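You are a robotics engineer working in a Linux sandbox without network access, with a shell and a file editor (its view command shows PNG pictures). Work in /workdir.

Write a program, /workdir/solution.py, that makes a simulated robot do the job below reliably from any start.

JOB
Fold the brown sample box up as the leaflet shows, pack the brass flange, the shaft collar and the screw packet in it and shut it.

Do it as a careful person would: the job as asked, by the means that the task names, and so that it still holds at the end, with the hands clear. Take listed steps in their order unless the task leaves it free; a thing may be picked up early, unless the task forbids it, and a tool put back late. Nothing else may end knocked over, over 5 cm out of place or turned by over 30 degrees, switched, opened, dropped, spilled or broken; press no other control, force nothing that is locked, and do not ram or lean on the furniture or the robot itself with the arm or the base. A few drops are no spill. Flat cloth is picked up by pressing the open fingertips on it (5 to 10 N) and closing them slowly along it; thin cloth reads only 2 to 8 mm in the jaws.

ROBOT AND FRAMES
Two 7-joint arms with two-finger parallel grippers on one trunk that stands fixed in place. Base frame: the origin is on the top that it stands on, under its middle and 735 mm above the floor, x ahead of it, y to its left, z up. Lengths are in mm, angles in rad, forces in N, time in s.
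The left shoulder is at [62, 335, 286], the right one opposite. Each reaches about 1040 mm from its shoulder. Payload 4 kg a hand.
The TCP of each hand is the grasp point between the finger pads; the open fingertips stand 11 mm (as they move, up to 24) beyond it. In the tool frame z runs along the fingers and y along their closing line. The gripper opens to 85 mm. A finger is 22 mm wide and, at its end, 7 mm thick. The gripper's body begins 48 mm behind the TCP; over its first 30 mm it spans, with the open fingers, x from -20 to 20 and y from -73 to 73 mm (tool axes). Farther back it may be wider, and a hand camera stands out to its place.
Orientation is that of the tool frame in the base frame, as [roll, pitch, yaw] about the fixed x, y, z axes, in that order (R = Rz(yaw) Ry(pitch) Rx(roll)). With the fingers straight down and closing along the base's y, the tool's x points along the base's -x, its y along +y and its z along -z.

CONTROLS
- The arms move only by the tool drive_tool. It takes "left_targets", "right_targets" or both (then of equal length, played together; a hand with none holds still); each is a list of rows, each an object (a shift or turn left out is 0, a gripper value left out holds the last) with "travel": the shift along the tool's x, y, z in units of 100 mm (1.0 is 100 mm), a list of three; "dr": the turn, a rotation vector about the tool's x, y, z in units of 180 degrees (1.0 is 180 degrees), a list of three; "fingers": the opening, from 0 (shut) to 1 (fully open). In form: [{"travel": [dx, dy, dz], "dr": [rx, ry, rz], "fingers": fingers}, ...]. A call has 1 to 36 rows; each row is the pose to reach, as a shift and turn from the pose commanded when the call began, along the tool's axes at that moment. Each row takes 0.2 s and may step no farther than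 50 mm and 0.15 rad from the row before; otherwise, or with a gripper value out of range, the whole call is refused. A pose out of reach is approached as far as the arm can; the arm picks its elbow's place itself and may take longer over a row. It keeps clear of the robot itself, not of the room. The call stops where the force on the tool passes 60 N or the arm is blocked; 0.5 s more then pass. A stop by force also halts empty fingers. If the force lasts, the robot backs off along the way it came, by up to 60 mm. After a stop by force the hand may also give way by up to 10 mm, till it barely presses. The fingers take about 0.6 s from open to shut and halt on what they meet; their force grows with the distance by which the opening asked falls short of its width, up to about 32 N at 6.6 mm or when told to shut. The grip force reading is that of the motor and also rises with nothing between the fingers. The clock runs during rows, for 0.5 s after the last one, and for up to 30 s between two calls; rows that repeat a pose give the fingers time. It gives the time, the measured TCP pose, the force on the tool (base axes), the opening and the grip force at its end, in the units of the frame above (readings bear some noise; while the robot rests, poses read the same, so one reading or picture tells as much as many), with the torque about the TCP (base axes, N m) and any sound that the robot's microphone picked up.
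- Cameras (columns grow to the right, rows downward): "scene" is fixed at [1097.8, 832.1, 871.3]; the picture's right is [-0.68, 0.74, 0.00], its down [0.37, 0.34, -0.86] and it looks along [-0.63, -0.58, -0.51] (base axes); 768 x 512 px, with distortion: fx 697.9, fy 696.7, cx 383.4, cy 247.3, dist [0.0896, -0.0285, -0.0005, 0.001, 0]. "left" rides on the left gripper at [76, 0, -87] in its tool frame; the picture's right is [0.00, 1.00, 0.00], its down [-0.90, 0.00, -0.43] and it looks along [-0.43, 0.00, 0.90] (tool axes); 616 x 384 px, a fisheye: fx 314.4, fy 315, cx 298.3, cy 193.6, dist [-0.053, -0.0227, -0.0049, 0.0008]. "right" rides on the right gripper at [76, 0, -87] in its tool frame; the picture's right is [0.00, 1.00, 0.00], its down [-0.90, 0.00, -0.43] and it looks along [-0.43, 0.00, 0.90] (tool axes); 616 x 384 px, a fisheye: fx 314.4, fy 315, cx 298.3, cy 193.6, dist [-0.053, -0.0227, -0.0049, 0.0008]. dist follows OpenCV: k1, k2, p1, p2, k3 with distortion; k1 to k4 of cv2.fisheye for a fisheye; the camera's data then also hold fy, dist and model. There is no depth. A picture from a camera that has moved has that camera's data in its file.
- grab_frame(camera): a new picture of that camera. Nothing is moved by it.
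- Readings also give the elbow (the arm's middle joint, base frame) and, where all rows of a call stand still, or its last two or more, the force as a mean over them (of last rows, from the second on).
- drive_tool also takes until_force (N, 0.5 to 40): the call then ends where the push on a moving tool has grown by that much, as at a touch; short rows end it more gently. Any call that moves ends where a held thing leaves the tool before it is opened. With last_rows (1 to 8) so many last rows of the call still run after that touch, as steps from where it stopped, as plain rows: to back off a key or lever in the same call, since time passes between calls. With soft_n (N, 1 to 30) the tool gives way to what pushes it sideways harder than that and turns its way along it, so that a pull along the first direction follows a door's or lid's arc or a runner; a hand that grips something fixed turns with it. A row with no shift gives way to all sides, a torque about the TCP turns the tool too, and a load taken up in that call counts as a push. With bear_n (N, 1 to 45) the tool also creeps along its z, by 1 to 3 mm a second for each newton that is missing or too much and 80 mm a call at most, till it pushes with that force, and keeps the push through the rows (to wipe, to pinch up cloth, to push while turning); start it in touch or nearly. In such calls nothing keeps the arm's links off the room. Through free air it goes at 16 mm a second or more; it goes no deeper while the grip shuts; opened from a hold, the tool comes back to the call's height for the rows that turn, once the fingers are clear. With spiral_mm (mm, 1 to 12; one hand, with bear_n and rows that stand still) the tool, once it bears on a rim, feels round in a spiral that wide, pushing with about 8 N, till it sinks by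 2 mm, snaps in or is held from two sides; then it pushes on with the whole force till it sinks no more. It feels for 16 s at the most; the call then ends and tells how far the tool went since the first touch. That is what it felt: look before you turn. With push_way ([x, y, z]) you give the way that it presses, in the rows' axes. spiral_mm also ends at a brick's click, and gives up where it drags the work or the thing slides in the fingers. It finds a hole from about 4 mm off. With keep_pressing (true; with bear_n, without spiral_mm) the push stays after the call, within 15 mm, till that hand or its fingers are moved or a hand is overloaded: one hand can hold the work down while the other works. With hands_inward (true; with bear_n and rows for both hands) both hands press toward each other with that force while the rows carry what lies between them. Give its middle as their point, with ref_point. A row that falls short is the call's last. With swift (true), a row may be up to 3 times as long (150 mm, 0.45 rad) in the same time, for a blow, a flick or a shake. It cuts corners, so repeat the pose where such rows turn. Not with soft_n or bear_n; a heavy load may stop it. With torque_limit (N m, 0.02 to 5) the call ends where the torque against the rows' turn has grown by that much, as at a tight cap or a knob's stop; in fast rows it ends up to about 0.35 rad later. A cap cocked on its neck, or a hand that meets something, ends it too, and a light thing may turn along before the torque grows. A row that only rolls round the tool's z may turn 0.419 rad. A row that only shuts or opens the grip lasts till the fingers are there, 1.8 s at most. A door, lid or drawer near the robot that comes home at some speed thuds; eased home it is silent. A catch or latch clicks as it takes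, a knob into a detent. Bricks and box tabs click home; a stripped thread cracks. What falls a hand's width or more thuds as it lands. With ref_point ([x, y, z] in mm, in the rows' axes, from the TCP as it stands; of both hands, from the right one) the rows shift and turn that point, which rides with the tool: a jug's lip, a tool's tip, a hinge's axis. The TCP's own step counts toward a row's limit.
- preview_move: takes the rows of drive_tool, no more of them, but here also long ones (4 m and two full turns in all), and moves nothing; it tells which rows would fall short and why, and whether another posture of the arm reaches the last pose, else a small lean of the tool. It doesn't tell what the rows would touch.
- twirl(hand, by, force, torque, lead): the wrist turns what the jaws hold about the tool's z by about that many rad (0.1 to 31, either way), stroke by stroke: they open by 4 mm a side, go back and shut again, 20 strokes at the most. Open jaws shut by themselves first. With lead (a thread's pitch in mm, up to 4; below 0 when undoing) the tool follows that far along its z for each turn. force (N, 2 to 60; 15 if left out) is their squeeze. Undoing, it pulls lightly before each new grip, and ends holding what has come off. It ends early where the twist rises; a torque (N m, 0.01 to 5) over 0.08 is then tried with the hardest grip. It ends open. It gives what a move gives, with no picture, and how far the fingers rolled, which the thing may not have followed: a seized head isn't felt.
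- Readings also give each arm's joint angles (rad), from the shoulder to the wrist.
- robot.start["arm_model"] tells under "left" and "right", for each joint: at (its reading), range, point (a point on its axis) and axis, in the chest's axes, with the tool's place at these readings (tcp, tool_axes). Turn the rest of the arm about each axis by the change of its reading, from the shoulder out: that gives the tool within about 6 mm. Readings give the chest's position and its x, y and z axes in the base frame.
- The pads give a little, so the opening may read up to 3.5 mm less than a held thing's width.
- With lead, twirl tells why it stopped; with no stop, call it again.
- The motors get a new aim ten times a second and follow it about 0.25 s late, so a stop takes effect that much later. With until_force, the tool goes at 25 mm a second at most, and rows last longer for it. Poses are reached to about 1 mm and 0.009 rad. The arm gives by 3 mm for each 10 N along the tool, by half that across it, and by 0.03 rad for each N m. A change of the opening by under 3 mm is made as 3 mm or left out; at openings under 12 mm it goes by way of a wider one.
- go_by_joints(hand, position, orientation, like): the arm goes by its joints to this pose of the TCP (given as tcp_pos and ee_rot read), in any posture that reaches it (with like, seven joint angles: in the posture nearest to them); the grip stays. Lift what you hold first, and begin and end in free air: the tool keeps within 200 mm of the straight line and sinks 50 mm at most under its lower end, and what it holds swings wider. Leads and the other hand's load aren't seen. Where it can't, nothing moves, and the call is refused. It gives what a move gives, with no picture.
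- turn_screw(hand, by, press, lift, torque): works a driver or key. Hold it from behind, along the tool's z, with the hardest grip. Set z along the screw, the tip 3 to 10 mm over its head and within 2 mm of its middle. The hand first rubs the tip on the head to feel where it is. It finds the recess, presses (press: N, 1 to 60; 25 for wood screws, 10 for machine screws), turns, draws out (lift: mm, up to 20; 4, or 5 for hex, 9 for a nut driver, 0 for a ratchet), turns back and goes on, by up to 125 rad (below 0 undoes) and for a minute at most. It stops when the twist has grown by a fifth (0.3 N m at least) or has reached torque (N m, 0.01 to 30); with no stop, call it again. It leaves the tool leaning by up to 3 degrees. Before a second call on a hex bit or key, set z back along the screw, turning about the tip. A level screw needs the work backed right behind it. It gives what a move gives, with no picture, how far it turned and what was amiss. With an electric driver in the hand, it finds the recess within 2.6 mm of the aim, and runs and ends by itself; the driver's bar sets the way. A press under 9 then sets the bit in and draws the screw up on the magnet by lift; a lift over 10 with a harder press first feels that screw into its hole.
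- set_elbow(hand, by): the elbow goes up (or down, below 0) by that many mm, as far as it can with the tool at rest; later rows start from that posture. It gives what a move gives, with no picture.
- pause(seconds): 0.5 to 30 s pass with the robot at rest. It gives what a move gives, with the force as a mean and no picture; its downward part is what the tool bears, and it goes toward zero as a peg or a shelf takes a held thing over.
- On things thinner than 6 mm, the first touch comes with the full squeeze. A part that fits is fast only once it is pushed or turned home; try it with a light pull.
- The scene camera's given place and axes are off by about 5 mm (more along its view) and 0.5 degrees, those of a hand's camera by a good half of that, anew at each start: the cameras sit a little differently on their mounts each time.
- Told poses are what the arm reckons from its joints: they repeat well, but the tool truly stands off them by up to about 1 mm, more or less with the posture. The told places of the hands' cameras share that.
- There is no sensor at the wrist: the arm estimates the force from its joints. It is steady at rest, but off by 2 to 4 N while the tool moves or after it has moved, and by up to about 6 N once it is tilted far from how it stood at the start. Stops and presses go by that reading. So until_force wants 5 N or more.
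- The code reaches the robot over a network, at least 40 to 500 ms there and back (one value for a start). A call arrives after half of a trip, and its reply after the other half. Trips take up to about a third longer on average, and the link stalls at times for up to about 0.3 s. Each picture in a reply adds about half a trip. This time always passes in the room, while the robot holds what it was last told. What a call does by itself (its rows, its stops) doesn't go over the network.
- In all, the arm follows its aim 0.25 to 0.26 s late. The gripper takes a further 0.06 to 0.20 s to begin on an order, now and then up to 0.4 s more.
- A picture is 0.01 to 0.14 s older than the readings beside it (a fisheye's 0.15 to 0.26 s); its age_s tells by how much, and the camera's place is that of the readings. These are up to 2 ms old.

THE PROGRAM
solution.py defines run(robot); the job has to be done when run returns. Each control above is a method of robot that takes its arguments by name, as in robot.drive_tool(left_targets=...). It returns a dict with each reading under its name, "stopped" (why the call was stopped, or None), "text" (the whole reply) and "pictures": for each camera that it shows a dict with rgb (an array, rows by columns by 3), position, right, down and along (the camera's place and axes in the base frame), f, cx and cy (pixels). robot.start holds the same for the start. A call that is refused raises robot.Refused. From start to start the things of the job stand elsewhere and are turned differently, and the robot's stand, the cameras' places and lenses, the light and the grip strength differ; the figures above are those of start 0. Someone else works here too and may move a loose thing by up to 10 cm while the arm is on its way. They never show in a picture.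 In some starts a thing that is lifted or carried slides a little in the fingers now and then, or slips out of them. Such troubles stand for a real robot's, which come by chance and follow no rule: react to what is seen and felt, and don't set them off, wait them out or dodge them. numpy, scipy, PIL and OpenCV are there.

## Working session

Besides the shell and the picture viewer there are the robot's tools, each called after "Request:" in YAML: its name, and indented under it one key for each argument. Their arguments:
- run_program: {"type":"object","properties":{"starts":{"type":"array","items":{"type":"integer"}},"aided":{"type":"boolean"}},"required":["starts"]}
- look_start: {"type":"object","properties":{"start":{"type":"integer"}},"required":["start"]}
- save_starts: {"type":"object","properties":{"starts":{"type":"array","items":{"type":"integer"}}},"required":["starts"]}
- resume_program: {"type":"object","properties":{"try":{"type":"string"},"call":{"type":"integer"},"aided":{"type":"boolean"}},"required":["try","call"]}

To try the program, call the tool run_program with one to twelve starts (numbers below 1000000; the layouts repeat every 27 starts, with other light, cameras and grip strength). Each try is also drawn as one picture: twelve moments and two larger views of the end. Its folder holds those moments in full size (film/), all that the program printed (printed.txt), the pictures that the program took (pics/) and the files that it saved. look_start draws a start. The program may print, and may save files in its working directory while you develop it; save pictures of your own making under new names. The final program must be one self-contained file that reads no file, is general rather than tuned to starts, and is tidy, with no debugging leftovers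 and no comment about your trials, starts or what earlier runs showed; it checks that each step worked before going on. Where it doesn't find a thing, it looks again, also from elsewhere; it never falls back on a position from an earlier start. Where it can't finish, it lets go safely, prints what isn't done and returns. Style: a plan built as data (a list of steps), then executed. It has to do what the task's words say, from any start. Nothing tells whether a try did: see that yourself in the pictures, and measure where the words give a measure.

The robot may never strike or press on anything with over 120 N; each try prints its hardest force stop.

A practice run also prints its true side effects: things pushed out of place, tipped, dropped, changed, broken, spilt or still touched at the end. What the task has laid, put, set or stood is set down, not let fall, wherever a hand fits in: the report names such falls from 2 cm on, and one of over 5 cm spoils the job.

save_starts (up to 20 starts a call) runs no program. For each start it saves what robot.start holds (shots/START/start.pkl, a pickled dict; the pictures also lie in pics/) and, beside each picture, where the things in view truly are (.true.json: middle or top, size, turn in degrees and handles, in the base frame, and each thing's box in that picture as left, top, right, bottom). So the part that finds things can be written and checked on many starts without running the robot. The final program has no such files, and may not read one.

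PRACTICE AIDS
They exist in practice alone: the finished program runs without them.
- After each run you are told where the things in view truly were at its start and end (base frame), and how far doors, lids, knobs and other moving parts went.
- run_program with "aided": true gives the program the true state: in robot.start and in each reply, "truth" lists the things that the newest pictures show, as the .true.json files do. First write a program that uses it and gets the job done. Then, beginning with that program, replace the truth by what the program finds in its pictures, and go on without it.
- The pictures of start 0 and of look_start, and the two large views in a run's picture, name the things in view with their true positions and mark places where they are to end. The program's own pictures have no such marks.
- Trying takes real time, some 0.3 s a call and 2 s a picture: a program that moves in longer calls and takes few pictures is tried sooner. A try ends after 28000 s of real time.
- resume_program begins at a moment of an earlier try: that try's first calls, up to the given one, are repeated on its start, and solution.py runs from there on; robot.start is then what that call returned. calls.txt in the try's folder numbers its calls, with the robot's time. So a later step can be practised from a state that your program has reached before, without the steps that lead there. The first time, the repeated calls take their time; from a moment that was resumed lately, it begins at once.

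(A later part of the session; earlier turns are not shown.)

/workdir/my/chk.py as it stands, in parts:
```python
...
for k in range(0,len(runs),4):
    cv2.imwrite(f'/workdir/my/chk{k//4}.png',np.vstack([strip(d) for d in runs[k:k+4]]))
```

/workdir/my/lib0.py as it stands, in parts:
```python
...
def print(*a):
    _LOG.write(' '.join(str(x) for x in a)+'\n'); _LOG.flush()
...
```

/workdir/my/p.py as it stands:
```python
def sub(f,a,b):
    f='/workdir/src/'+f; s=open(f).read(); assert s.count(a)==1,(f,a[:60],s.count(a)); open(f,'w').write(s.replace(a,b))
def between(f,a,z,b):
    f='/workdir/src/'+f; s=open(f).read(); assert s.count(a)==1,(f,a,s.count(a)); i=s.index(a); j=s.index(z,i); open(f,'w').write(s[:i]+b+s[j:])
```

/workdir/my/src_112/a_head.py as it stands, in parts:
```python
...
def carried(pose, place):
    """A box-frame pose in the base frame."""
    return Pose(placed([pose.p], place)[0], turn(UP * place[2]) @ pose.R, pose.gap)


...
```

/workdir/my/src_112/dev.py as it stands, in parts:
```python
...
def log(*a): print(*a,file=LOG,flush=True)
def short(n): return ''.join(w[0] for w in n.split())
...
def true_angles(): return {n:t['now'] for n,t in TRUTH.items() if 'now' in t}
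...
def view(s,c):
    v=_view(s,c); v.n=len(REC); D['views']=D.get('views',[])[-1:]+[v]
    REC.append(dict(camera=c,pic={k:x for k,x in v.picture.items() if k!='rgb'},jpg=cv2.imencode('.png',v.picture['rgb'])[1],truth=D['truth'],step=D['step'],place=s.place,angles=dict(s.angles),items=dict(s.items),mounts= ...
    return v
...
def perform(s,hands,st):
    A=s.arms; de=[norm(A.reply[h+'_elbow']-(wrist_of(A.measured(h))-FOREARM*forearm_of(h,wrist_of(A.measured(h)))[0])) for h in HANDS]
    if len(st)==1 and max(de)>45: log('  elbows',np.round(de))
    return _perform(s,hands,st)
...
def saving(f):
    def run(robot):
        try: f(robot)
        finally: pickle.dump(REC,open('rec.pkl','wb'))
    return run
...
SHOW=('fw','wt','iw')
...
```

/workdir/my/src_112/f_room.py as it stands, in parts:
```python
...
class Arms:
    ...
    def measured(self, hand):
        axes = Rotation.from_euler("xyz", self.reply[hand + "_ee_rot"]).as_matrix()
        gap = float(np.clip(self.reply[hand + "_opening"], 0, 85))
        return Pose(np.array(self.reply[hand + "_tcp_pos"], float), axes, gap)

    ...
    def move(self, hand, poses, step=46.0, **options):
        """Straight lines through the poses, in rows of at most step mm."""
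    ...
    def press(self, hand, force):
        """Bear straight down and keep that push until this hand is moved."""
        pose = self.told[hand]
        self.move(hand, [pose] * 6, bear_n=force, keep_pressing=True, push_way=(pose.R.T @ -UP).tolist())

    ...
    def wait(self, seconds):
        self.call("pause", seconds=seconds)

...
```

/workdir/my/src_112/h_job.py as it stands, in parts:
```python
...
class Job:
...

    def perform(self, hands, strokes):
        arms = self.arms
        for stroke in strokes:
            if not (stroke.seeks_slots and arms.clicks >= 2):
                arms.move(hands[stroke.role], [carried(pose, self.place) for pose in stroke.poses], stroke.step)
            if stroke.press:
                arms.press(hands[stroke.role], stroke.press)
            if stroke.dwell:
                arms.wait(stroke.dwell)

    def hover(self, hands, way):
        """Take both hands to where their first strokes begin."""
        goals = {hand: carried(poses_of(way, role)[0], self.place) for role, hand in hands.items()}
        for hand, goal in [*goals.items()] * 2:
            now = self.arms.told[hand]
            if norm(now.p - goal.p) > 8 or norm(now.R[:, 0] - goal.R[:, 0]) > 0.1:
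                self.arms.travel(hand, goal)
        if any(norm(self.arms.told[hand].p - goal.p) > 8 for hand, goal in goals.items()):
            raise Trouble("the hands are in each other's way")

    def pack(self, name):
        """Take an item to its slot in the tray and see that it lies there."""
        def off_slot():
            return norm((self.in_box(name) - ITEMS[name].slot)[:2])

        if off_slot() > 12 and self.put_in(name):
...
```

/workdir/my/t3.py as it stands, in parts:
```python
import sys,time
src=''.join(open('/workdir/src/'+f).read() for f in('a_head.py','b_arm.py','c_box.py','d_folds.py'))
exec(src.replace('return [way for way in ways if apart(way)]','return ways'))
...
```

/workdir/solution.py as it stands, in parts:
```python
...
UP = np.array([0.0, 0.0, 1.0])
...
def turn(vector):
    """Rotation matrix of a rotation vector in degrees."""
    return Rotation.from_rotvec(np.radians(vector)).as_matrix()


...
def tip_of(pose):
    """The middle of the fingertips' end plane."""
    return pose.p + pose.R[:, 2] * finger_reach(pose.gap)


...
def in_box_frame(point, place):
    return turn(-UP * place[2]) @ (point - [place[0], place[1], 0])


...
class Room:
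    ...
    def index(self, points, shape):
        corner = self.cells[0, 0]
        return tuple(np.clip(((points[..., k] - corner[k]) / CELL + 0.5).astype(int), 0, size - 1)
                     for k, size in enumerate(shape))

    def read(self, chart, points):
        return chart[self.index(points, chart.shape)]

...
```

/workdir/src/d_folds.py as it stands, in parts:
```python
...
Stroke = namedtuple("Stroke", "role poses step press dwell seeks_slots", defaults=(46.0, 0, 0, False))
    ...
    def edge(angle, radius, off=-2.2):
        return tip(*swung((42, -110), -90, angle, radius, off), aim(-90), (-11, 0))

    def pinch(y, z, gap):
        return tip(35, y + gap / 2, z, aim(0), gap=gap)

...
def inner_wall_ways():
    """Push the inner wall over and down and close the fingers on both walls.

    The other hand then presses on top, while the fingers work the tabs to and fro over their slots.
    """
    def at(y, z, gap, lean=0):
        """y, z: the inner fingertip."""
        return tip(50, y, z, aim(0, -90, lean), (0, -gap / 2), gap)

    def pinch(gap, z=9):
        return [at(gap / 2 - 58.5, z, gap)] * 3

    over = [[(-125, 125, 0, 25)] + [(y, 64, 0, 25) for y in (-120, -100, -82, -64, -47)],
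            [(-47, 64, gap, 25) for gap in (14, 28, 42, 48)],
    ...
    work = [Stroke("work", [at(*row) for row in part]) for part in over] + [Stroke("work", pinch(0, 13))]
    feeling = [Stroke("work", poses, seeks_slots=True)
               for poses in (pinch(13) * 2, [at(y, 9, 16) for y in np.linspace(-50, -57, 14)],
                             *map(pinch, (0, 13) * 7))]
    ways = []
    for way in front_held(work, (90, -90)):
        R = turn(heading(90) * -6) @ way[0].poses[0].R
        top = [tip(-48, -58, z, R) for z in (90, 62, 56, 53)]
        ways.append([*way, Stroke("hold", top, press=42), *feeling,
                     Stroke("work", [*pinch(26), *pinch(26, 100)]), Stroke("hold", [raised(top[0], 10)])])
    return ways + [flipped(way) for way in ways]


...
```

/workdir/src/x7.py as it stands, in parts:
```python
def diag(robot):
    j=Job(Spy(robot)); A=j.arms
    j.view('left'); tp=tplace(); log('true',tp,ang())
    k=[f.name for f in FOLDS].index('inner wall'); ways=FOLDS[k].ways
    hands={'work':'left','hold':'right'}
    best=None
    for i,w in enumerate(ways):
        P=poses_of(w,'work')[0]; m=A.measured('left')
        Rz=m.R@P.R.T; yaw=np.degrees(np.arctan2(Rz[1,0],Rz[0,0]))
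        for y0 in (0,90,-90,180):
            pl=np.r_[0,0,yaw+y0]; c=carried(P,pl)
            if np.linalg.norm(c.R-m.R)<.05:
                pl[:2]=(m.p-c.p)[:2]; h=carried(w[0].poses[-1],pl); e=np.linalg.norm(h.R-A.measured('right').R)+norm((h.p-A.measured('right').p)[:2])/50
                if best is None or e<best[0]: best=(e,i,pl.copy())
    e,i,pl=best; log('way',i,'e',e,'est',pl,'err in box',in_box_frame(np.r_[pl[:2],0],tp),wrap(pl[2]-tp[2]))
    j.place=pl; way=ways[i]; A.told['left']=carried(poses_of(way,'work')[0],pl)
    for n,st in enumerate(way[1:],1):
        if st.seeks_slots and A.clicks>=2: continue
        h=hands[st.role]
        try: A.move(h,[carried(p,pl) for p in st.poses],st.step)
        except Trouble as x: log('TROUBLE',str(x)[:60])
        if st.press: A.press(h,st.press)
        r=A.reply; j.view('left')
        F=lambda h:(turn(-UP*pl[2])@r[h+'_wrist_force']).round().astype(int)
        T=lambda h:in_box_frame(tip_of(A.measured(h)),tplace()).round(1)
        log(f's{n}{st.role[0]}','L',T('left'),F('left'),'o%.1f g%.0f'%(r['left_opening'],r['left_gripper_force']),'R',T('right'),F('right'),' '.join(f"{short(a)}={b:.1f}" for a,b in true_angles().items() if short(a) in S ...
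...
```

```bash
cd /workdir && grep -n "Stroke = \|class Stroke" -A8 src/*.py | head -14; sed -n 1,15p src/d_folds.py; cat > my/e1.py <<'E'
import sys; sys.path.insert(0,'/workdir/my')
from p import *
sub('h_job.py','''        for stroke in strokes:
            if not (stroke.seeks_slots and arms.clicks >= 2):
                arms.move(hands[stroke.role], [carried(pose, self.place) for pose in stroke.poses], stroke.step)
            if stroke.press:
                arms.press(hands[stroke.role], stroke.press)
            if stroke.dwell:
                arms.wait(stroke.dwell)
''','''        for stroke in strokes:
            poses = [carried(pose, self.place) for pose in stroke.poses]
            if not stroke.seeks_slots:
                arms.move(hands[stroke.role], poses, stroke.step)
            elif arms.clicks < 2:
                self.seek_slots(hands, poses)
            if stroke.press:
                arms.press(hands[stroke.role], stroke.press)
            if stroke.dwell:
                arms.wait(stroke.dwell)

    def seek_slots(self, hands, poses):
        """Work the tabs over their slots. A stop by force ends the other hand's push, so it bears down anew."""
        arms = self.arms
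        try:
            arms.move(hands["work"], poses)
        except Trouble as trouble:
            if "passed its limit" not in str(trouble):
                raise
            arms.told[hands["hold"]] = arms.measured(hands["hold"])
            arms.press(hands["hold"], TAB_PUSH)
            arms.move(hands["work"], poses)
''')
sub('d_folds.py','press=42)','press=TAB_PUSH)')
E
cat my/p.py
```

```text
src/d_folds.py:7:Stroke = namedtuple("Stroke", "role poses step press dwell seeks_slots", defaults=(46.0, 0, 0, False))
src/d_folds.py-8-# ways: alternative lists of strokes; angles: what creases rest at afterwards; least: what will do;
src/d_folds.py-9-# tabs: how many must be heard to click home; stages: parts of the way at which the box needs room
src/d_folds.py-10-Fold = namedtuple("Fold", "name ways angles least tabs stages", defaults=(0, (0.3, 1)))
src/d_folds.py-11-TILT = 38  # what the crease between floor and back wall springs back to
src/d_folds.py-12-# how far a holding fingertip must stay from the wall that its hand leans over, by the camera's side
src/d_folds.py-13-WALL_ROOM = {90: 64, -90: 64, 180: 42}
src/d_folds.py-14-
src/d_folds.py-15-


# --------------------------------------------------------------------------------- the folds

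# role: "hold" or "work"; press: N that the hand keeps bearing down with; dwell: s of rest after it;
# seeks_slots: left out once both tabs have clicked home
Stroke = namedtuple("Stroke", "role poses step press dwell seeks_slots", defaults=(46.0, 0, 0, False))
# ways: alternative lists of strokes; angles: what creases rest at afterwards; least: what will do;
# tabs: how many must be heard to click home; stages: parts of the way at which the box needs room
Fold = namedtuple("Fold", "name ways angles least tabs stages", defaults=(0, (0.3, 1)))
TILT = 38  # what the crease between floor and back wall springs back to
# how far a holding fingertip must stay from the wall that its hand leans over, by the camera's side
WALL_ROOM = {90: 64, -90: 64, 180: 42}


def sub(f,a,b):
    f='/workdir/src/'+f; s=open(f).read(); assert s.count(a)==1,(f,a[:60],s.count(a)); open(f,'w').write(s.replace(a,b))
def between(f,a,z,b):
    f='/workdir/src/'+f; s=open(f).read(); assert s.count(a)==1,(f,a,s.count(a)); i=s.index(a); j=s.index(z,i); open(f,'w').write(s[:i]+b+s[j:])
```

```bash
cd /workdir && python my/e1.py && python - <<'E'
import sys; sys.path.insert(0,'/workdir/my')
from p import *
sub('d_folds.py','TILT = 38 ','TAB_PUSH = 42  # N on top of the front wall that drive the tabs into their slots\nTILT = 38 ')
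s=open('/workdir/src/x7.py').read()
s=s.replace("try: A.move(h,[carried(p,pl) for p in st.poses],st.step)","try: j.perform(hands,[st])").replace("        if st.press: A.press(h,st.press)\n","").replace("r=A.reply; j.view('left')","r=A.reply; j.view('left') if 8<n<16 or n>25 else 0")
open('/workdir/src/x7.py','w').write(s)
E
cd src && cat [a-i]_*.py dev.py x7.py > ../solution.py
```

```text
(no output)
```

Request:
resume_program:
  try: "113_start203"
  call: 217
  aided: true

```text
start 203: the program ran to its end; ended at 527 s after 28 calls; force stops 1, the hardest at 60 N; side effects: none; picture: runs/117_start203/film.png
truly, at the start (base frame, mm): brown sample box middle [211.0, 14.0, 2.0], turned 83.0 degrees; brass flange middle [303.0, -251.0, 9.0], turned 180.0 degrees; brown sample box inside top [209.0, 14.0, 3.0], turned 83.0 degrees; shaft collar middle [155.0, -135.0, 9.0], turned -57.0 degrees; screw packet middle [175.0, 335.0, 9.0], turned 123.0 degrees; brown sample box right front ear middle [308.0, 102.0, 2.0], turned to -0.0 degrees (shut 90.0, open 0.0); brown sample box inner wall middle [345.0, -2.0, 2.0], turned to -0.0 degrees (shut 90.0, open 0.0); brown sample box wall top middle [320.0, 1.0, 2.0], turned to -0.0 degrees (shut 90.0, open 0.0); brown sample box front wall middle [294.0, 4.0, 2.0], turned to -0.0 degrees (shut 90.0, open 0.0); brown sample box right side middle [222.0, 113.0, 2.0], turned to -0.0 degrees (shut 90.0, open 0.0); brown sample box left front ear middle [285.0, -94.0, 2.0], turned to -0.0 degrees (shut 90.0, open 0.0); brown sample box right back ear middle [139.0, 122.0, 2.0], turned to 0.0 degrees (shut 90.0, open 0.0); brown sample box left side middle [199.0, -84.0, 2.0], turned to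 -0.0 degrees (shut 90.0, open 0.0); brown sample box back wall middle [127.0, 24.0, 2.0], turned to -0.0 degrees (shut 90.0, open 0.0)
truly, at the end (base frame, mm): brown sample box middle [258.0, 51.0, 2.0], turned 162.0 degrees; brass flange middle [290.0, -381.0, 9.0], turned -165.0 degrees; brown sample box inside top [257.0, 49.0, 3.0], turned 162.0 degrees; shaft collar middle [290.0, -479.0, 9.0], turned -57.0 degrees; screw packet middle [175.0, 335.0, 9.0], turned 123.0 degrees; brown sample box wall top middle [276.0, 106.0, 46.0], turned to 93.7 degrees (shut 90.0, open 0.0); brown sample box front wall middle [277.0, 109.0, 24.0], turned to 89.4 degrees (shut 90.0, open 0.0); brown sample box right side middle [186.0, 74.0, 24.0], turned to 91.7 degrees (shut 90.0, open 0.0); brown sample box left side middle [330.0, 27.0, 24.0], turned to 91.7 degrees (shut 90.0, open 0.0); brown sample box right back ear middle [192.0, 9.0, 23.0], turned to 87.0 degrees (shut 90.0, open 0.0); brown sample box left back ear middle [288.0, -22.0, 23.0], turned to 86.3 degrees (shut 90.0, open 0.0); brown sample box back wall middle [232.0, -30.0, 2.0], turned to 0.0 degrees (shut 90.0, open 0.0); brown sample box right lid wing middle [123.0, -80.0, 2.0], turned to 0.7 degrees (shut 90.0, open 0.0); brown sample box lid middle [208.0, -105.0, 2.0], turned to -0.1 degrees (shut 90.0, open 0.0); brown sample box left lid wing middle [291.0, -134.0, 2.0], turned to 0.1 degrees (shut 90.0, open 0.0); brown sample box lid flap middle [185.0, -176.0, 2.0], turned to 0.9 degrees (shut 90.0, open 0.0)
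truly, parts that move: brown sample box right front ear turns from 90 (shut) to 0 (open) degrees: -0 at the start, -0 to 90.3 on the way, 89.6 at the end; brown sample box inner wall turns from 90 (shut) to 0 (open) degrees: -0 at the start, -0 to 137.5 on the way, 85.4 at the end; brown sample box wall top turns from 90 (shut) to 0 (open) degrees: -0 at the start, -0 to 93.7 on the way, 93.7 at the end; brown sample box front wall turns from 90 (shut) to 0 (open) degrees: -0 at the start, -0 to 90.8 on the way, 89.4 at the end; brown sample box right side turns from 90 (shut) to 0 (open) degrees: -0 at the start, -0 to 92 on the way, 91.7 at the end; brown sample box left front ear turns from 90 (shut) to 0 (open) degrees: -0 at the start, -0 to 90.3 on the way, 89.6 at the end; brown sample box right back ear turns from 90 (shut) to 0 (open) degrees: 0 at the start, 0 to 90.1 on the way, 87 at the end; brown sample box left side turns from 90 (shut) to 0 (open) degrees: -0 at the start, -0 to 91.9 on the way, 91.7 at the end
```

```bash
cd /workdir && cat runs/117_start203/log.txt | cut -c1-200 | sed -n 1,32p
```

```text
true [281. 102. 170.] rbe=87 rs=92 lbe=87 rfe=88 ls=92 fw=52 iw=23 lfe=88 wt=3
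way 3 e 0.043679360080099344 est [281.8 101.6 170.1] err in box [-0.9  0.2  0. ] 0.1451259237498448
s1w L [-50.3 -47.7  64.1] [ 0 -3  0] o0.0 g27 R [11.5 24.8  2.9] [ 3  6 30] fw=51.8 iw=23.2 wt=3.2 [281. 102.   1.] 0
  elbows [68. 40.]
s2w L [-49.8 -68.9  55. ] [2 1 5] o48.9 g0 R [11.6 24.7  2.9] [ 3  6 30] fw=51.8 iw=23.2 wt=3.2 [281. 102.   1.] 0
  elbows [74. 40.]
s3w L [-50.2 -47.1  44.9] [ 1 -3  3] o32.8 g1 R [11.5 24.6  2.9] [ 3  6 30] fw=51.8 iw=23.2 wt=3.2 [281. 102.   1.] 0
  elbows [79. 40.]
s4w L [-50.3 -47.3  37.3] [ 2 -4  5] o30.4 g1 R [11.5 24.6  2.9] [ 3  6 29] fw=51.8 iw=23.2 wt=3.2 [281. 102.   1.] 0
s5w L [-50.1 -49.3  10.4] [1 0 3] o26.5 g2 R [11.5 24.5  2.9] [ 2  6 29] fw=51.8 iw=23.2 wt=3.2 [281. 102.   1.] 0
s6w L [-48.7 -57.3   9.8] [ 1  2 -7] o16.1 g19 R [11.3 22.3  3. ] [ 3  3 29] fw=51.8 iw=23.2 wt=3.2 [281. 102.   1.] 0
s7w L [-50.  -60.3  10.8] [ 1 -3 -8] o9.1 g32 R [10.8 22.4  3.2] [ 3  3 29] fw=51.8 iw=23.2 wt=3.2 [281. 102.   1.] 0
  mine sync 9 right [  0.5  -1.  -12.7] 0.8
s8h L [-50.1 -58.8  13.2] [ 1  0 -1] o9.1 g32 R [11.1 26.9 85.9] [ 0 -1 -1] fw=51.8 iw=23.2 wt=3.2 [281. 102.   1.] 0
s9h L [-49.6 -58.5  10.6] [-1 -3 -9] o9.1 g32 R [ 47.4 -59.2  50.8] [ 2 11 41] fw=90.5 iw=119.2 wt=60.2 [282. 103.   4.] 0
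s10w L [-50.7 -59.1  10.5] [ 1 -4  1] o13.5 g2 R [ 46.  -62.   49.9] [ 2  7 40] fw=89.7 iw=107.8 wt=70.5 [281. 103.   6.] 0
   STOP 15 drive_tool stopped in row 1 (right hand): the force on the tool passed its limit at 60 N (the reading
s11w L [-50.6 -57.7  10.5] [2 2 4] o17.9 g7 R [ 46.3 -63.2  49.9] [ 4  8 42] fw=88.9 iw=96.8 wt=74.4 [282. 107.   7.] 0
s12w L [-50.8 -58.5   9.8] [  0 -10   2] o9.6 g27 R [ 46.4 -59.   49.8] [ 4 12 42] fw=89.9 iw=109.9 wt=70.2 [281. 107.   3.] 0
s13w L [-50.8 -59.6   9.5] [ 1 -7  2] o13.5 g6 R [ 46.8 -62.4  49.7] [ 2  9 42] fw=89.7 iw=107.3 wt=71.9 [279. 106.   6.] 0
   HEARD 23 heard: click, click
s14w L [-50.8 -58.6   9.6] [ 0 -6  1] o10.4 g34 R [ 46.4 -59.4  48.7] [ 3 13 43] fw=90.1 iw=100.7 wt=79.9 [279. 106.   3.] 2
s26w L [-51.  -77.1  99.8] [ 2  0 -1] o25.5 g0 R [ 48.  -72.5  27. ] [ 5  2 27] fw=89.4 iw=85.4 wt=93.7 [269.  93.  57.] 2
s27h L [ -48.3 -120.6   99.6] [ 2  0 -1] o25.5 g0 R [  47.6 -103.8   62. ] [ 1  0 -1] fw=89.4 iw=85.4 wt=93.7 [258.  51.   2.] 2
```

```bash
cd /workdir && ls runs/117_start203/pics | grep png | tr '\n' ' '; ls runs/117_start203/film; python - <<'E'
import glob,cv2,numpy as np
P=sorted(glob.glob('/workdir/runs/117_start203/pics/*left.png'))[-4:]
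F=sorted(glob.glob('/workdir/runs/117_start203/film/*.png'))[-4:]
a=np.hstack([cv2.resize(cv2.imread(p),(400,250)) for p in P])
b=np.hstack([cv2.resize(cv2.imread(p)[90:290,110:430],(400,250)) for p in F])
cv2.imwrite('/workdir/my/a.png',np.vstack([a,b]))
E
```

```text
253_left.png 254_left.png 265_left.png 267_left.png 272_left.png 274_left.png 276_left.png 278_left.png 280_left.png 282_left.png 00_488s.png
01_488s.png
02_488s.png
03_516s.png
04_516s.png
05_516s.png
06_516s.png
07_516s.png
08_516s.png
09_527s.png
10_527s.png
11_527s.png
```

View /workdir/my/a.png

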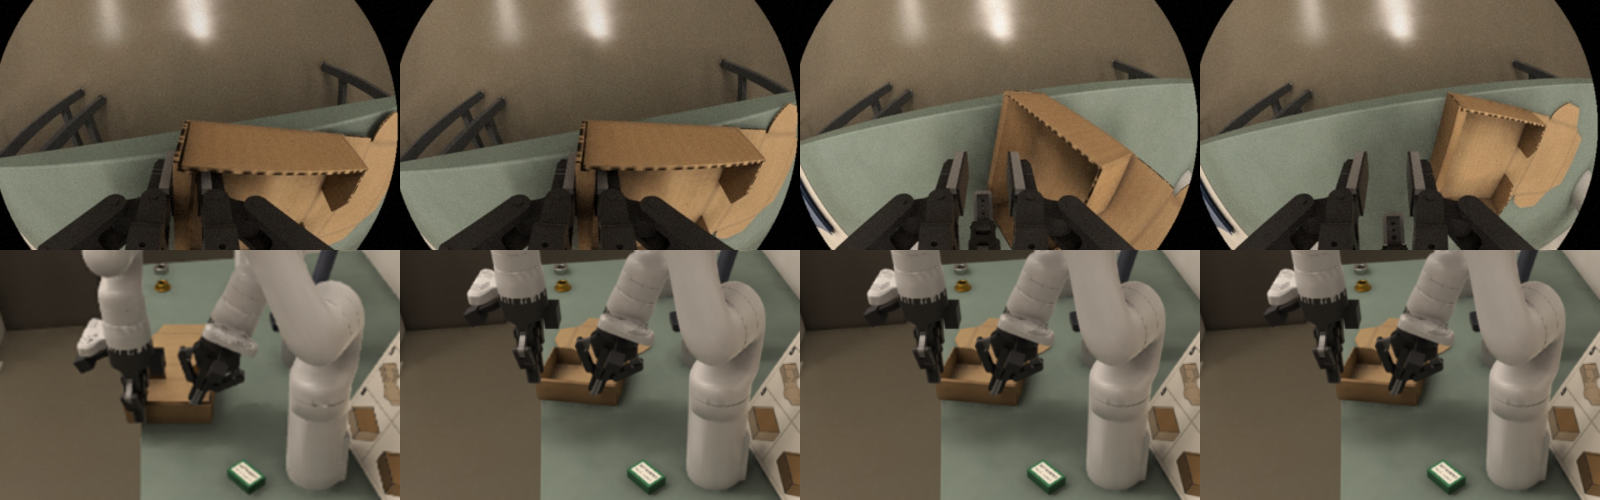

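```bash
cd /workdir && python - <<'E'
import sys; sys.path.insert(0,'/workdir/my')
from p import *
sub('d_folds.py','''press=TAB_PUSH), *feeling,
                     Stroke("work", [*pinch(26)''','''press=TAB_PUSH), *feeling, Stroke("hold", [top[2]]),
                     Stroke("work", [*pinch(26)''')
sub('d_folds.py','''    The other hand then presses on top, while the fingers work the tabs to and fro over their slots.
''','''    The other hand then presses on top, while the fingers work the tabs to and fro over their slots.
    It eases off before they let go, since its push alone could roll the box over its front edge.
''')
E
cd src && cat [a-i]_*.py dev.py x7.py > ../solution.py
```

```text
(no output)
```

Request:
resume_program:
  try: "113_start203"
  call: 217
  aided: true

```text
start 203: the program ran to its end; ended at 539 s after 37 calls; force stops 2, the hardest at 60 N; side effects: none; picture: runs/118_start203/film.png
truly, at the start (base frame, mm): brown sample box middle [211.0, 14.0, 2.0], turned 83.0 degrees; brass flange middle [303.0, -251.0, 9.0], turned 180.0 degrees; brown sample box inside top [209.0, 14.0, 3.0], turned 83.0 degrees; shaft collar middle [155.0, -135.0, 9.0], turned -57.0 degrees; screw packet middle [175.0, 335.0, 9.0], turned 123.0 degrees; brown sample box right front ear middle [308.0, 102.0, 2.0], turned to -0.0 degrees (shut 90.0, open 0.0); brown sample box inner wall middle [345.0, -2.0, 2.0], turned to -0.0 degrees (shut 90.0, open 0.0); brown sample box wall top middle [320.0, 1.0, 2.0], turned to -0.0 degrees (shut 90.0, open 0.0); brown sample box front wall middle [294.0, 4.0, 2.0], turned to -0.0 degrees (shut 90.0, open 0.0); brown sample box right side middle [222.0, 113.0, 2.0], turned to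 -0.0 degrees (shut 90.0, open 0.0); brown sample box left front ear middle [285.0, -94.0, 2.0], turned to -0.0 degrees (shut 90.0, open 0.0); brown sample box right back ear middle [139.0, 122.0, 2.0], turned to 0.0 degrees (shut 90.0, open 0.0); brown sample box left side middle [199.0, -84.0, 2.0], turned to -0.0 degrees (shut 90.0, open 0.0); brown sample box back wall middle [127.0, 24.0, 2.0], turned to -0.0 degrees (shut 90.0, open 0.0)
truly, at the end (base frame, mm): brown sample box middle [276.0, 97.0, 2.0], turned 166.0 degrees; brass flange middle [290.0, -381.0, 9.0], turned -165.0 degrees; brown sample box inside top [276.0, 95.0, 3.0], turned 166.0 degrees; shaft collar middle [290.0, -479.0, 9.0], turned -57.0 degrees; screw packet middle [175.0, 335.0, 9.0], turned 123.0 degrees; brown sample box wall top middle [290.0, 154.0, 47.0], turned to 87.4 degrees (shut 90.0, open 0.0); brown sample box inner wall middle [289.0, 150.0, 25.0], turned to 91.7 degrees (shut 90.0, open 0.0); brown sample box front wall middle [291.0, 157.0, 24.0], turned to 89.4 degrees (shut 90.0, open 0.0); brown sample box right side middle [203.0, 115.0, 24.0], turned to 91.7 degrees (shut 90.0, open 0.0); brown sample box left side middle [350.0, 79.0, 24.0], turned to 91.7 degrees (shut 90.0, open 0.0); brown sample box right back ear middle [213.0, 51.0, 23.0], turned to 86.6 degrees (shut 90.0, open 0.0); brown sample box left back ear middle [312.0, 27.0, 23.0], turned to 86.6 degrees (shut 90.0, open 0.0); brown sample box back wall middle [257.0, 15.0, 2.0], turned to 0.0 degrees (shut 90.0, open 0.0); brown sample box right lid wing middle [152.0, -44.0, 2.0], turned to 0.8 degrees (shut 90.0, open 0.0); brown sample box lid middle [238.0, -62.0, 2.0], turned to -0.0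 degrees (shut 90.0, open 0.0); brown sample box left lid wing middle [324.0, -85.0, 2.0], turned to 0.2 degrees (shut 90.0, open 0.0)
truly, parts that move: brown sample box right front ear turns from 90 (shut) to 0 (open) degrees: -0 at the start, -0 to 90.5 on the way, 89.6 at the end; brown sample box inner wall turns from 90 (shut) to 0 (open) degrees: -0 at the start, -0 to 137.7 on the way, 91.7 at the end; brown sample box wall top turns from 90 (shut) to 0 (open) degrees: -0 at the start, -0 to 89 on the way, 87.4 at the end; brown sample box front wall turns from 90 (shut) to 0 (open) degrees: -0 at the start, -0 to 90.8 on the way, 89.4 at the end; brown sample box right side turns from 90 (shut) to 0 (open) degrees: -0 at the start, -0 to 92 on the way, 91.7 at the end; brown sample box left front ear turns from 90 (shut) to 0 (open) degrees: -0 at the start, -0 to 90.5 on the way, 89.6 at the end; brown sample box right back ear turns from 90 (shut) to 0 (open) degrees: 0 at the start, 0 to 86.8 on the way, 86.6 at the end; brown sample box left side turns from 90 (shut) to 0 (open) degrees: -0 at the start, -0 to 91.9 on the way, 91.7 at the end
```

```bash
cd /workdir && cat runs/118_start203/log.txt | cut -c1-200 | grep -v elbows | sed -n 9,32p
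```

```text
s7w L [-50.1 -60.1  10.2] [ 1 -2 -7] o9.1 g33 R [11.  22.6  3.2] [ 2  3 29] fw=51.8 iw=23.2 wt=3.2 [281. 102.   1.] 0
  mine sync 9 right [  1.1  -1.1 -13.5] 0.6
s8h L [-50.7 -58.6  13.1] [ 2  0 -1] o9.1 g34 R [10.5 27.  85.1] [ 1 -1  0] fw=51.8 iw=23.2 wt=3.2 [281. 102.   1.] 0
s9h L [-50.3 -58.   10.3] [-2 -4 -9] o9.1 g33 R [ 48.1 -59.2  50.9] [ 3 10 42] fw=90.6 iw=119.4 wt=60.0 [282. 103.   4.] 0
s10w L [-50.  -58.2   9.9] [-1 -3  1] o14.0 g2 R [ 47.7 -60.9  49.9] [ 2  7 40] fw=89.5 iw=104.8 wt=71.0 [282. 103.   5.] 0
   STOP 15 drive_tool stopped in row 6 (right hand): the force on the tool passed its limit at 60 N (the reading
s11w L [-50.1 -58.1   9.7] [1 4 1] o18.5 g8 R [ 47.3 -63.2  49.9] [ 3  7 41] fw=89.0 iw=98.5 wt=73.5 [282. 107.   8.] 0
s12w L [-50.  -59.    9.3] [ 0 -9  3] o9.6 g29 R [ 47.4 -59.2  49.9] [ 4 13 42] fw=89.9 iw=109.9 wt=70.2 [281. 106.   2.] 0
   STOP 21 drive_tool stopped in row 1 (right hand): the force on the tool passed its limit at 60 N (the reading
s13w L [-49.9 -57.2   9.6] [  0 -10   3] o14.8 g7 R [ 48.5 -60.1  49.8] [ 5 14 44] fw=89.4 iw=103.4 wt=71.1 [281. 109.   4.] 0
s14w L [-49.8 -59.1   9.3] [  0 -10   2] o9.9 g31 R [ 48.8 -59.2  49.7] [ 6 13 44] fw=89.9 iw=109.7 wt=70.4 [280. 108.   3.] 0
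s15w L [-51.  -59.4   9.3] [ 0 -8  2] o14.0 g4 R [ 47.7 -62.6  50.1] [ 3  9 41] fw=89.8 iw=107.9 wt=70.5 [278. 107.   6.] 0
s16w L [-50.7 -58.4   9.3] [ 0 -6  2] o10.9 g33 R [ 47.6 -60.6  49.6] [ 3 13 41] fw=89.8 iw=107.9 wt=70.5 [278. 107.   6.] 0
s17w L [-51.  -59.    9.2] [-2 -6  3] o14.8 g5 R [ 47.7 -64.1  49.8] [ 2  7 42] fw=89.8 iw=107.9 wt=70.5 [278. 107.   6.] 0
   HEARD 31 heard: click, click
s18w L [-50.8 -58.1   9.7] [ 0 -6  3] o11.2 g33 R [ 47.7 -61.1  48.6] [ 3 13 42] fw=89.8 iw=107.9 wt=70.5 [278. 107.   6.] 2
s26h L [-49.7 -58.1   9.6] [ 0 -4  3] o10.4 g30 R [ 48.7 -57.1  48.8] [ 2 -5 27] fw=90.4 iw=98.3 wt=82.3 [279. 107.   2.] 2
s27w L [-49.5 -58.3  99.6] [ 1 -1  0] o26.0 g0 R [ 49.  -57.4  48. ] [ 1 -4 25] fw=90.6 iw=91.5 wt=89.0 [279. 106.   2.] 2
s28h L [-50.3 -67.8  99.4] [ 1 -1 -1] o26.0 g0 R [ 46.4 -58.6  76.7] [1 1 0] fw=89.4 iw=91.7 wt=87.4 [276.  97.   2.] 2
```

```bash
cd /workdir && cp my/src_112/[a-i]_*.py src/ && python - <<'E'
import sys; sys.path.insert(0,'/workdir/my')
from p import *
between('h_job.py','    def perform(self, hands, strokes):','    def hover(self','''    def perform(self, hands, strokes):
        """A stop by force ends the other hand's push; while the tabs seek their slots, it is taken up again."""
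        for stroke in strokes:
            try:
                self.make_stroke(hands[stroke.role], stroke)
            except Trouble as trouble:
                if not (stroke.seeks_slots and "passed its limit" in str(trouble)):
                    raise
                print("The push on the front wall was stopped by force; pressing anew.")
                self.arms.told[hands["hold"]] = self.arms.measured(hands["hold"])
                self.make_stroke(hands["hold"], [other for other in strokes if other.press][-1])

    def make_stroke(self, hand, stroke):
        arms = self.arms
        if not (stroke.seeks_slots and arms.clicks >= 2):
            arms.move(hand, [carried(pose, self.place) for pose in stroke.poses], stroke.step)
        if stroke.press:
            arms.press(hand, stroke.press)
        if stroke.dwell:
            arms.wait(stroke.dwell)

''')
s=open('/workdir/src/x7.py').read()
i=s.index("    for n,st in enumerate(way[1:],1):")
s=s[:i]+'''    old=j.make_stroke
    def ms(h,st):
        if st.seeks_slots and A.clicks>=2: return
        old(h,st); n=[x is st for x in way].index(True)
        if n<9: return
        r=A.reply; j.view('left') if n>25 or A.clicks else 0
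        F=lambda h:(turn(-UP*pl[2])@r[h+'_wrist_force']).round().astype(int)
        T=lambda h:in_box_frame(tip_of(A.measured(h)),pl).round(1)
        log(f's{n}{st.role[0]}','L',T('left'),F('left'),'o%.1f'%(r['left_opening']),'R',T('right'),F('right'),*([' '.join(f"{short(a)}={b:.1f}" for a,b in true_angles().items() if short(a) in SHOW),np.array(TRUTH['brown sample box']['centre']).round(1)] if n>25 or A.clicks else []))
    j.make_stroke=ms; j.perform(hands,way[1:])
run=saving(diag)
'''
open('/workdir/src/x7.py','w').write(s)
E
sh my/mk.sh; diff solution.py my/solution_113.py; cd src && cat [a-i]_*.py dev.py x7.py > ../solution.py
```

```text
1869,1880d1868
<         """A stop by force ends the other hand's push; while the tabs seek their slots, it is taken up again."""
<         for stroke in strokes:
<             try:
<                 self.make_stroke(hands[stroke.role], stroke)
<             except Trouble as trouble:
<                 if not (stroke.seeks_slots and "passed its limit" in str(trouble)):
<                     raise
<                 print("The push on the front wall was stopped by force; pressing anew.")
<                 self.arms.told[hands["hold"]] = self.arms.measured(hands["hold"])
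<                 self.make_stroke(hands["hold"], [other for other in strokes if other.press][-1])
< 
<     def make_stroke(self, hand, stroke):
1882,1887c1870,1876
<         if not (stroke.seeks_slots and arms.clicks >= 2):
<             arms.move(hand, [carried(pose, self.place) for pose in stroke.poses], stroke.step)
<         if stroke.press:
<             arms.press(hand, stroke.press)
<         if stroke.dwell:
<             arms.wait(stroke.dwell)
---
>         for stroke in strokes:
>             if not (stroke.seeks_slots and arms.clicks >= 2):
>                 arms.move(hands[stroke.role], [carried(pose, self.place) for pose in stroke.poses], stroke.step)
>             if stroke.press:
>                 arms.press(hands[stroke.role], stroke.press)
>             if stroke.dwell:
>                 arms.wait(stroke.dwell)
```

Request:
resume_program:
  try: "113_start203"
  call: 217
  aided: true

```text
start 203: the program ran to its end; ended at 523 s after 21 calls; force stops 0; side effects: none; picture: runs/119_start203/film.png
truly, at the start (base frame, mm): brown sample box middle [211.0, 14.0, 2.0], turned 83.0 degrees; brass flange middle [303.0, -251.0, 9.0], turned 180.0 degrees; brown sample box inside top [209.0, 14.0, 3.0], turned 83.0 degrees; shaft collar middle [155.0, -135.0, 9.0], turned -57.0 degrees; screw packet middle [175.0, 335.0, 9.0], turned 123.0 degrees; brown sample box right front ear middle [308.0, 102.0, 2.0], turned to -0.0 degrees (shut 90.0, open 0.0); brown sample box inner wall middle [345.0, -2.0, 2.0], turned to -0.0 degrees (shut 90.0, open 0.0); brown sample box wall top middle [320.0, 1.0, 2.0], turned to -0.0 degrees (shut 90.0, open 0.0); brown sample box front wall middle [294.0, 4.0, 2.0], turned to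 -0.0 degrees (shut 90.0, open 0.0); brown sample box right side middle [222.0, 113.0, 2.0], turned to -0.0 degrees (shut 90.0, open 0.0); brown sample box left front ear middle [285.0, -94.0, 2.0], turned to -0.0 degrees (shut 90.0, open 0.0); brown sample box right back ear middle [139.0, 122.0, 2.0], turned to 0.0 degrees (shut 90.0, open 0.0); brown sample box left side middle [199.0, -84.0, 2.0], turned to -0.0 degrees (shut 90.0, open 0.0); brown sample box back wall middle [127.0, 24.0, 2.0], turned to -0.0 degrees (shut 90.0, open 0.0)
truly, at the end (base frame, mm): brown sample box middle [280.0, 100.0, 2.0], turned 170.0 degrees; brass flange middle [290.0, -381.0, 9.0], turned -165.0 degrees; brown sample box inside top [280.0, 98.0, 3.0], turned 170.0 degrees; shaft collar middle [290.0, -479.0, 9.0], turned -57.0 degrees; screw packet middle [175.0, 335.0, 9.0], turned 123.0 degrees; brown sample box wall top middle [291.0, 158.0, 46.0], turned to 92.5 degrees (shut 90.0, open 0.0); brown sample box inner wall middle [290.0, 154.0, 24.0], turned to 86.6 degrees (shut 90.0, open 0.0); brown sample box front wall middle [291.0, 161.0, 24.0], turned to 89.4 degrees (shut 90.0, open 0.0); brown sample box right side middle [206.0, 114.0, 24.0], turned to 91.6 degrees (shut 90.0, open 0.0); brown sample box left side middle [355.0, 86.0, 24.0], turned to 91.7 degrees (shut 90.0, open 0.0); brown sample box right back ear middle [220.0, 51.0, 23.0], turned to 86.7 degrees (shut 90.0, open 0.0); brown sample box left back ear middle [319.0, 32.0, 23.0], turned to 86.8 degrees (shut 90.0, open 0.0); brown sample box back wall middle [265.0, 17.0, 2.0], turned to -0.0 degrees (shut 90.0, open 0.0); brown sample box right lid wing middle [163.0, -47.0, 2.0], turned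 to 0.8 degrees (shut 90.0, open 0.0); brown sample box lid middle [251.0, -60.0, 2.0], turned to 0.1 degrees (shut 90.0, open 0.0); brown sample box left lid wing middle [337.0, -79.0, 2.0], turned to 0.1 degrees (shut 90.0, open 0.0)
truly, parts that move: brown sample box right front ear turns from 90 (shut) to 0 (open) degrees: -0 at the start, -0 to 90.3 on the way, 89.6 at the end; brown sample box inner wall turns from 90 (shut) to 0 (open) degrees: -0 at the start, -0 to 137.8 on the way, 86.6 at the end; brown sample box wall top turns from 90 (shut) to 0 (open) degrees: -0 at the start, -0 to 95.8 on the way, 92.5 at the end; brown sample box front wall turns from 90 (shut) to 0 (open) degrees: -0 at the start, -0 to 90.8 on the way, 89.4 at the end; brown sample box right side turns from 90 (shut) to 0 (open) degrees: -0 at the start, -0 to 92 on the way, 91.6 at the end; brown sample box left front ear turns from 90 (shut) to 0 (open) degrees: -0 at the start, -0 to 90.3 on the way, 89.6 at the end; brown sample box right back ear turns from 90 (shut) to 0 (open) degrees: 0 at the start, 0 to 86.8 on the way, 86.7 at the end; brown sample box left side turns from 90 (shut) to 0 (open) degrees: -0 at the start, -0 to 91.9 on the way, 91.7 at the end
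```

```bash
cd /workdir && cat runs/119_start203/log.txt | cut -c1-200 | grep -v elbows | head -40
```

```text
true [281. 102. 170.] rbe=87 rs=92 lbe=87 rfe=88 ls=92 fw=52 iw=23 lfe=88 wt=3
way 3 e 0.043679360080099344 est [281.8 101.6 170.1] err in box [-0.9  0.2  0. ] 0.1451259237498448
   STOP 6 drive_tool stopped in row 4 (left hand): the held thing left the tool; the commanded pose is now the 
  mine sync 10 right [  0.8  -0.9 -13.7] 0.7
s9h L [-50.6 -58.7  10.4] [-3 -4 -6] o9.1 R [ 48.  -61.   50.8] [ 4 12 43]
s10w L [-50.3 -58.8   9.6] [-2 -3  2] o13.5 R [ 47.6 -63.   50.1] [ 2  5 40]
s11w L [-50.2 -64.7   9.3] [1 0 0] o15.6 R [ 47.3 -66.4  49.8] [ 3  4 40]
s12w L [-50.2 -61.5   9.4] [ 1 -8  2] o9.1 R [ 47.1 -62.6  49.3] [ 3  8 42]
   HEARD 16 heard: click, click
s13w L [-50.4 -59.6   9. ] [ 1 -6  1] o13.5 R [ 47.  -63.2  47.5] [ 2  5 42] fw=89.5 iw=85.3 wt=95.3 [282. 105.   3.]
s26w L [-49.4 -58.6  99.3] [ 1 -1  1] o26.5 R [ 47.1 -65.9  47.5] [ 0  3 41] fw=89.5 iw=84.7 wt=95.8 [282. 105.   6.]
s27h L [-49.4 -58.6  99. ] [ 1 -1  1] o26.5 R [ 47.3 -55.2  73.1] [1 0 0] fw=89.4 iw=86.6 wt=92.5 [280. 100.   2.]
```

```bash
cd /workdir && python - <<'E'
s=open('/workdir/src/x7.py').read()
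s=s.replace("        if n<9: return\n","        if n<9: j.view('left'); return\n").replace("j.view('left') if n>25 or A.clicks else 0","j.view('left')").replace(" if n>25 or A.clicks else []))","))")
open('/workdir/src/x7.py','w').write(s)
E
cd src && cat [a-i]_*.py dev.py x7.py > ../solution.py
```

```text
(no output)
```

Request:
resume_program:
  try: "113_start203"
  call: 217
  aided: true

```text
start 203: the program ran to its end; ended at 527 s after 36 calls; force stops 0; side effects: none; picture: runs/120_start203/film.png
truly, at the start (base frame, mm): brown sample box middle [211.0, 14.0, 2.0], turned 83.0 degrees; brass flange middle [303.0, -251.0, 9.0], turned 180.0 degrees; brown sample box inside top [209.0, 14.0, 3.0], turned 83.0 degrees; shaft collar middle [155.0, -135.0, 9.0], turned -57.0 degrees; screw packet middle [175.0, 335.0, 9.0], turned 123.0 degrees; brown sample box right front ear middle [308.0, 102.0, 2.0], turned to -0.0 degrees (shut 90.0, open 0.0); brown sample box inner wall middle [345.0, -2.0, 2.0], turned to -0.0 degrees (shut 90.0, open 0.0); brown sample box wall top middle [320.0, 1.0, 2.0], turned to -0.0 degrees (shut 90.0, open 0.0); brown sample box front wall middle [294.0, 4.0, 2.0], turned to -0.0 degrees (shut 90.0, open 0.0); brown sample box right side middle [222.0, 113.0, 2.0], turned to -0.0 degrees (shut 90.0, open 0.0); brown sample box left front ear middle [285.0, -94.0, 2.0], turned to -0.0 degrees (shut 90.0, open 0.0); brown sample box right back ear middle [139.0, 122.0, 2.0], turned to 0.0 degrees (shut 90.0, open 0.0); brown sample box left side middle [199.0, -84.0, 2.0], turned to -0.0 degrees (shut 90.0, open 0.0); brown sample box back wall middle [127.0, 24.0, 2.0], turned to -0.0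 degrees (shut 90.0, open 0.0)
truly, at the end (base frame, mm): brown sample box middle [279.0, 99.0, 2.0], turned 169.0 degrees; brass flange middle [290.0, -381.0, 9.0], turned -165.0 degrees; brown sample box inside top [279.0, 97.0, 3.0], turned 169.0 degrees; shaft collar middle [290.0, -479.0, 9.0], turned -57.0 degrees; screw packet middle [175.0, 335.0, 9.0], turned 123.0 degrees; brown sample box wall top middle [290.0, 157.0, 46.0], turned to 92.5 degrees (shut 90.0, open 0.0); brown sample box front wall middle [291.0, 160.0, 24.0], turned to 89.4 degrees (shut 90.0, open 0.0); brown sample box inner wall middle [289.0, 153.0, 24.0], turned to 86.6 degrees (shut 90.0, open 0.0); brown sample box right side middle [205.0, 113.0, 24.0], turned to 91.7 degrees (shut 90.0, open 0.0); brown sample box left side middle [354.0, 85.0, 24.0], turned to 91.7 degrees (shut 90.0, open 0.0); brown sample box right back ear middle [219.0, 50.0, 23.0], turned to 86.7 degrees (shut 90.0, open 0.0); brown sample box left back ear middle [318.0, 31.0, 23.0], turned to 86.7 degrees (shut 90.0, open 0.0); brown sample box back wall middle [264.0, 16.0, 2.0], turned to 0.0 degrees (shut 90.0, open 0.0); brown sample box right lid wing middle [162.0, -48.0, 2.0], turned to 0.8 degrees (shut 90.0, open 0.0); brown sample box lid middle [249.0, -61.0, 2.0], turned to -0.0 degrees (shut 90.0, open 0.0); brown sample box left lid wing middle [336.0, -80.0, 2.0], turned to 0.1 degrees (shut 90.0, open 0.0)
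truly, parts that move: brown sample box right front ear turns from 90 (shut) to 0 (open) degrees: -0 at the start, -0 to 90.4 on the way, 89.6 at the end; brown sample box inner wall turns from 90 (shut) to 0 (open) degrees: -0 at the start, -0 to 136.6 on the way, 86.6 at the end; brown sample box wall top turns from 90 (shut) to 0 (open) degrees: -0 at the start, -0 to 95.8 on the way, 92.5 at the end; brown sample box front wall turns from 90 (shut) to 0 (open) degrees: -0 at the start, -0 to 90.8 on the way, 89.4 at the end; brown sample box right side turns from 90 (shut) to 0 (open) degrees: -0 at the start, -0 to 92 on the way, 91.7 at the end; brown sample box left front ear turns from 90 (shut) to 0 (open) degrees: -0 at the start, -0 to 90.4 on the way, 89.6 at the end; brown sample box right back ear turns from 90 (shut) to 0 (open) degrees: 0 at the start, 0 to 86.8 on the way, 86.7 at the end; brown sample box left side turns from 90 (shut) to 0 (open) degrees: -0 at the start, -0 to 91.9 on the way, 91.7 at the end
```

```bash
cd /workdir && cat runs/120_start203/log.txt | cut -c1-200 | grep -v elbows | head -40
```

```text
true [281. 102. 170.] rbe=87 rs=92 lbe=87 rfe=88 ls=92 fw=52 iw=23 lfe=88 wt=3
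way 3 e 0.043679360080099344 est [281.8 101.6 170.1] err in box [-0.9  0.2  0. ] 0.1451259237498448
  mine sync 16 right [  0.6  -1.2 -14.3] 0.6
s9h L [-50.  -59.2  10.2] [-2 -3 -8] o9.1 R [ 47.6 -60.8  51.1] [ 3  8 41] fw=90.6 iw=119.4 wt=60.1 [282. 102.   4.]
s10w L [-49.3 -59.6   9.8] [ 1 -4  3] o13.5 R [ 47.1 -63.3  50. ] [ 4  5 40] fw=89.6 iw=105.9 wt=70.9 [282. 103.   6.]
s11w L [-49.2 -62.6   9.6] [ 2  5 -1] o16.9 R [ 47.  -68.1  50. ] [ 1  0 40] fw=89.6 iw=105.9 wt=70.9 [282. 104.  11.]
s12w L [-49.3 -61.3   9.5] [ 1 -5 -1] o9.6 R [ 46.9 -62.6  49.6] [ 3  6 44] fw=89.9 iw=109.1 wt=71.0 [282. 104.   2.]
s13w L [-49.6 -59.9   9.3] [ 1 -6  1] o13.3 R [ 46.9 -64.1  49.7] [ 2  5 42] fw=89.7 iw=106.4 wt=72.2 [282. 105.   4.]
s14w L [-49.6 -60.8   9.2] [ 0 -7  1] o9.6 R [ 46.9 -62.5  49.2] [ 2  7 42] fw=90.1 iw=103.4 wt=77.0 [282. 105.   2.]
   HEARD 31 heard: click, click
s15w L [-49.7 -59.6   9.9] [ 1 -4  2] o13.5 R [ 46.9 -63.7  47.4] [ 1  5 40] fw=89.5 iw=84.7 wt=95.8 [282. 105.   4.]
s26w L [-49.6 -58.6  99.7] [1 0 1] o25.5 R [ 46.7 -65.9  47.5] [ 0  2 41] fw=89.5 iw=84.7 wt=95.8 [282. 106.   5.]
s27h L [-49.6 -58.6  99.5] [1 0 1] o25.5 R [ 47.4 -56.4  72.7] [1 0 0] fw=89.4 iw=86.6 wt=92.5 [279.  99.   2.]
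```

```bash
cd /workdir && python - <<'E'
s=open('/workdir/src/x7.py').read()
s=s.replace("        old(h,st); n=","        old(h,st._replace(press=52) if st.press==42 and not D.get('once') else st); D['once']=D.get('once') or st.press==42; n=")
s=s.replace("if n<9: j.view('left'); return","if n<9: return")
open('/workdir/src/x7.py','w').write(s)
E
cd src && cat [a-i]_*.py dev.py x7.py > ../solution.py
```

```text
(no output)
```

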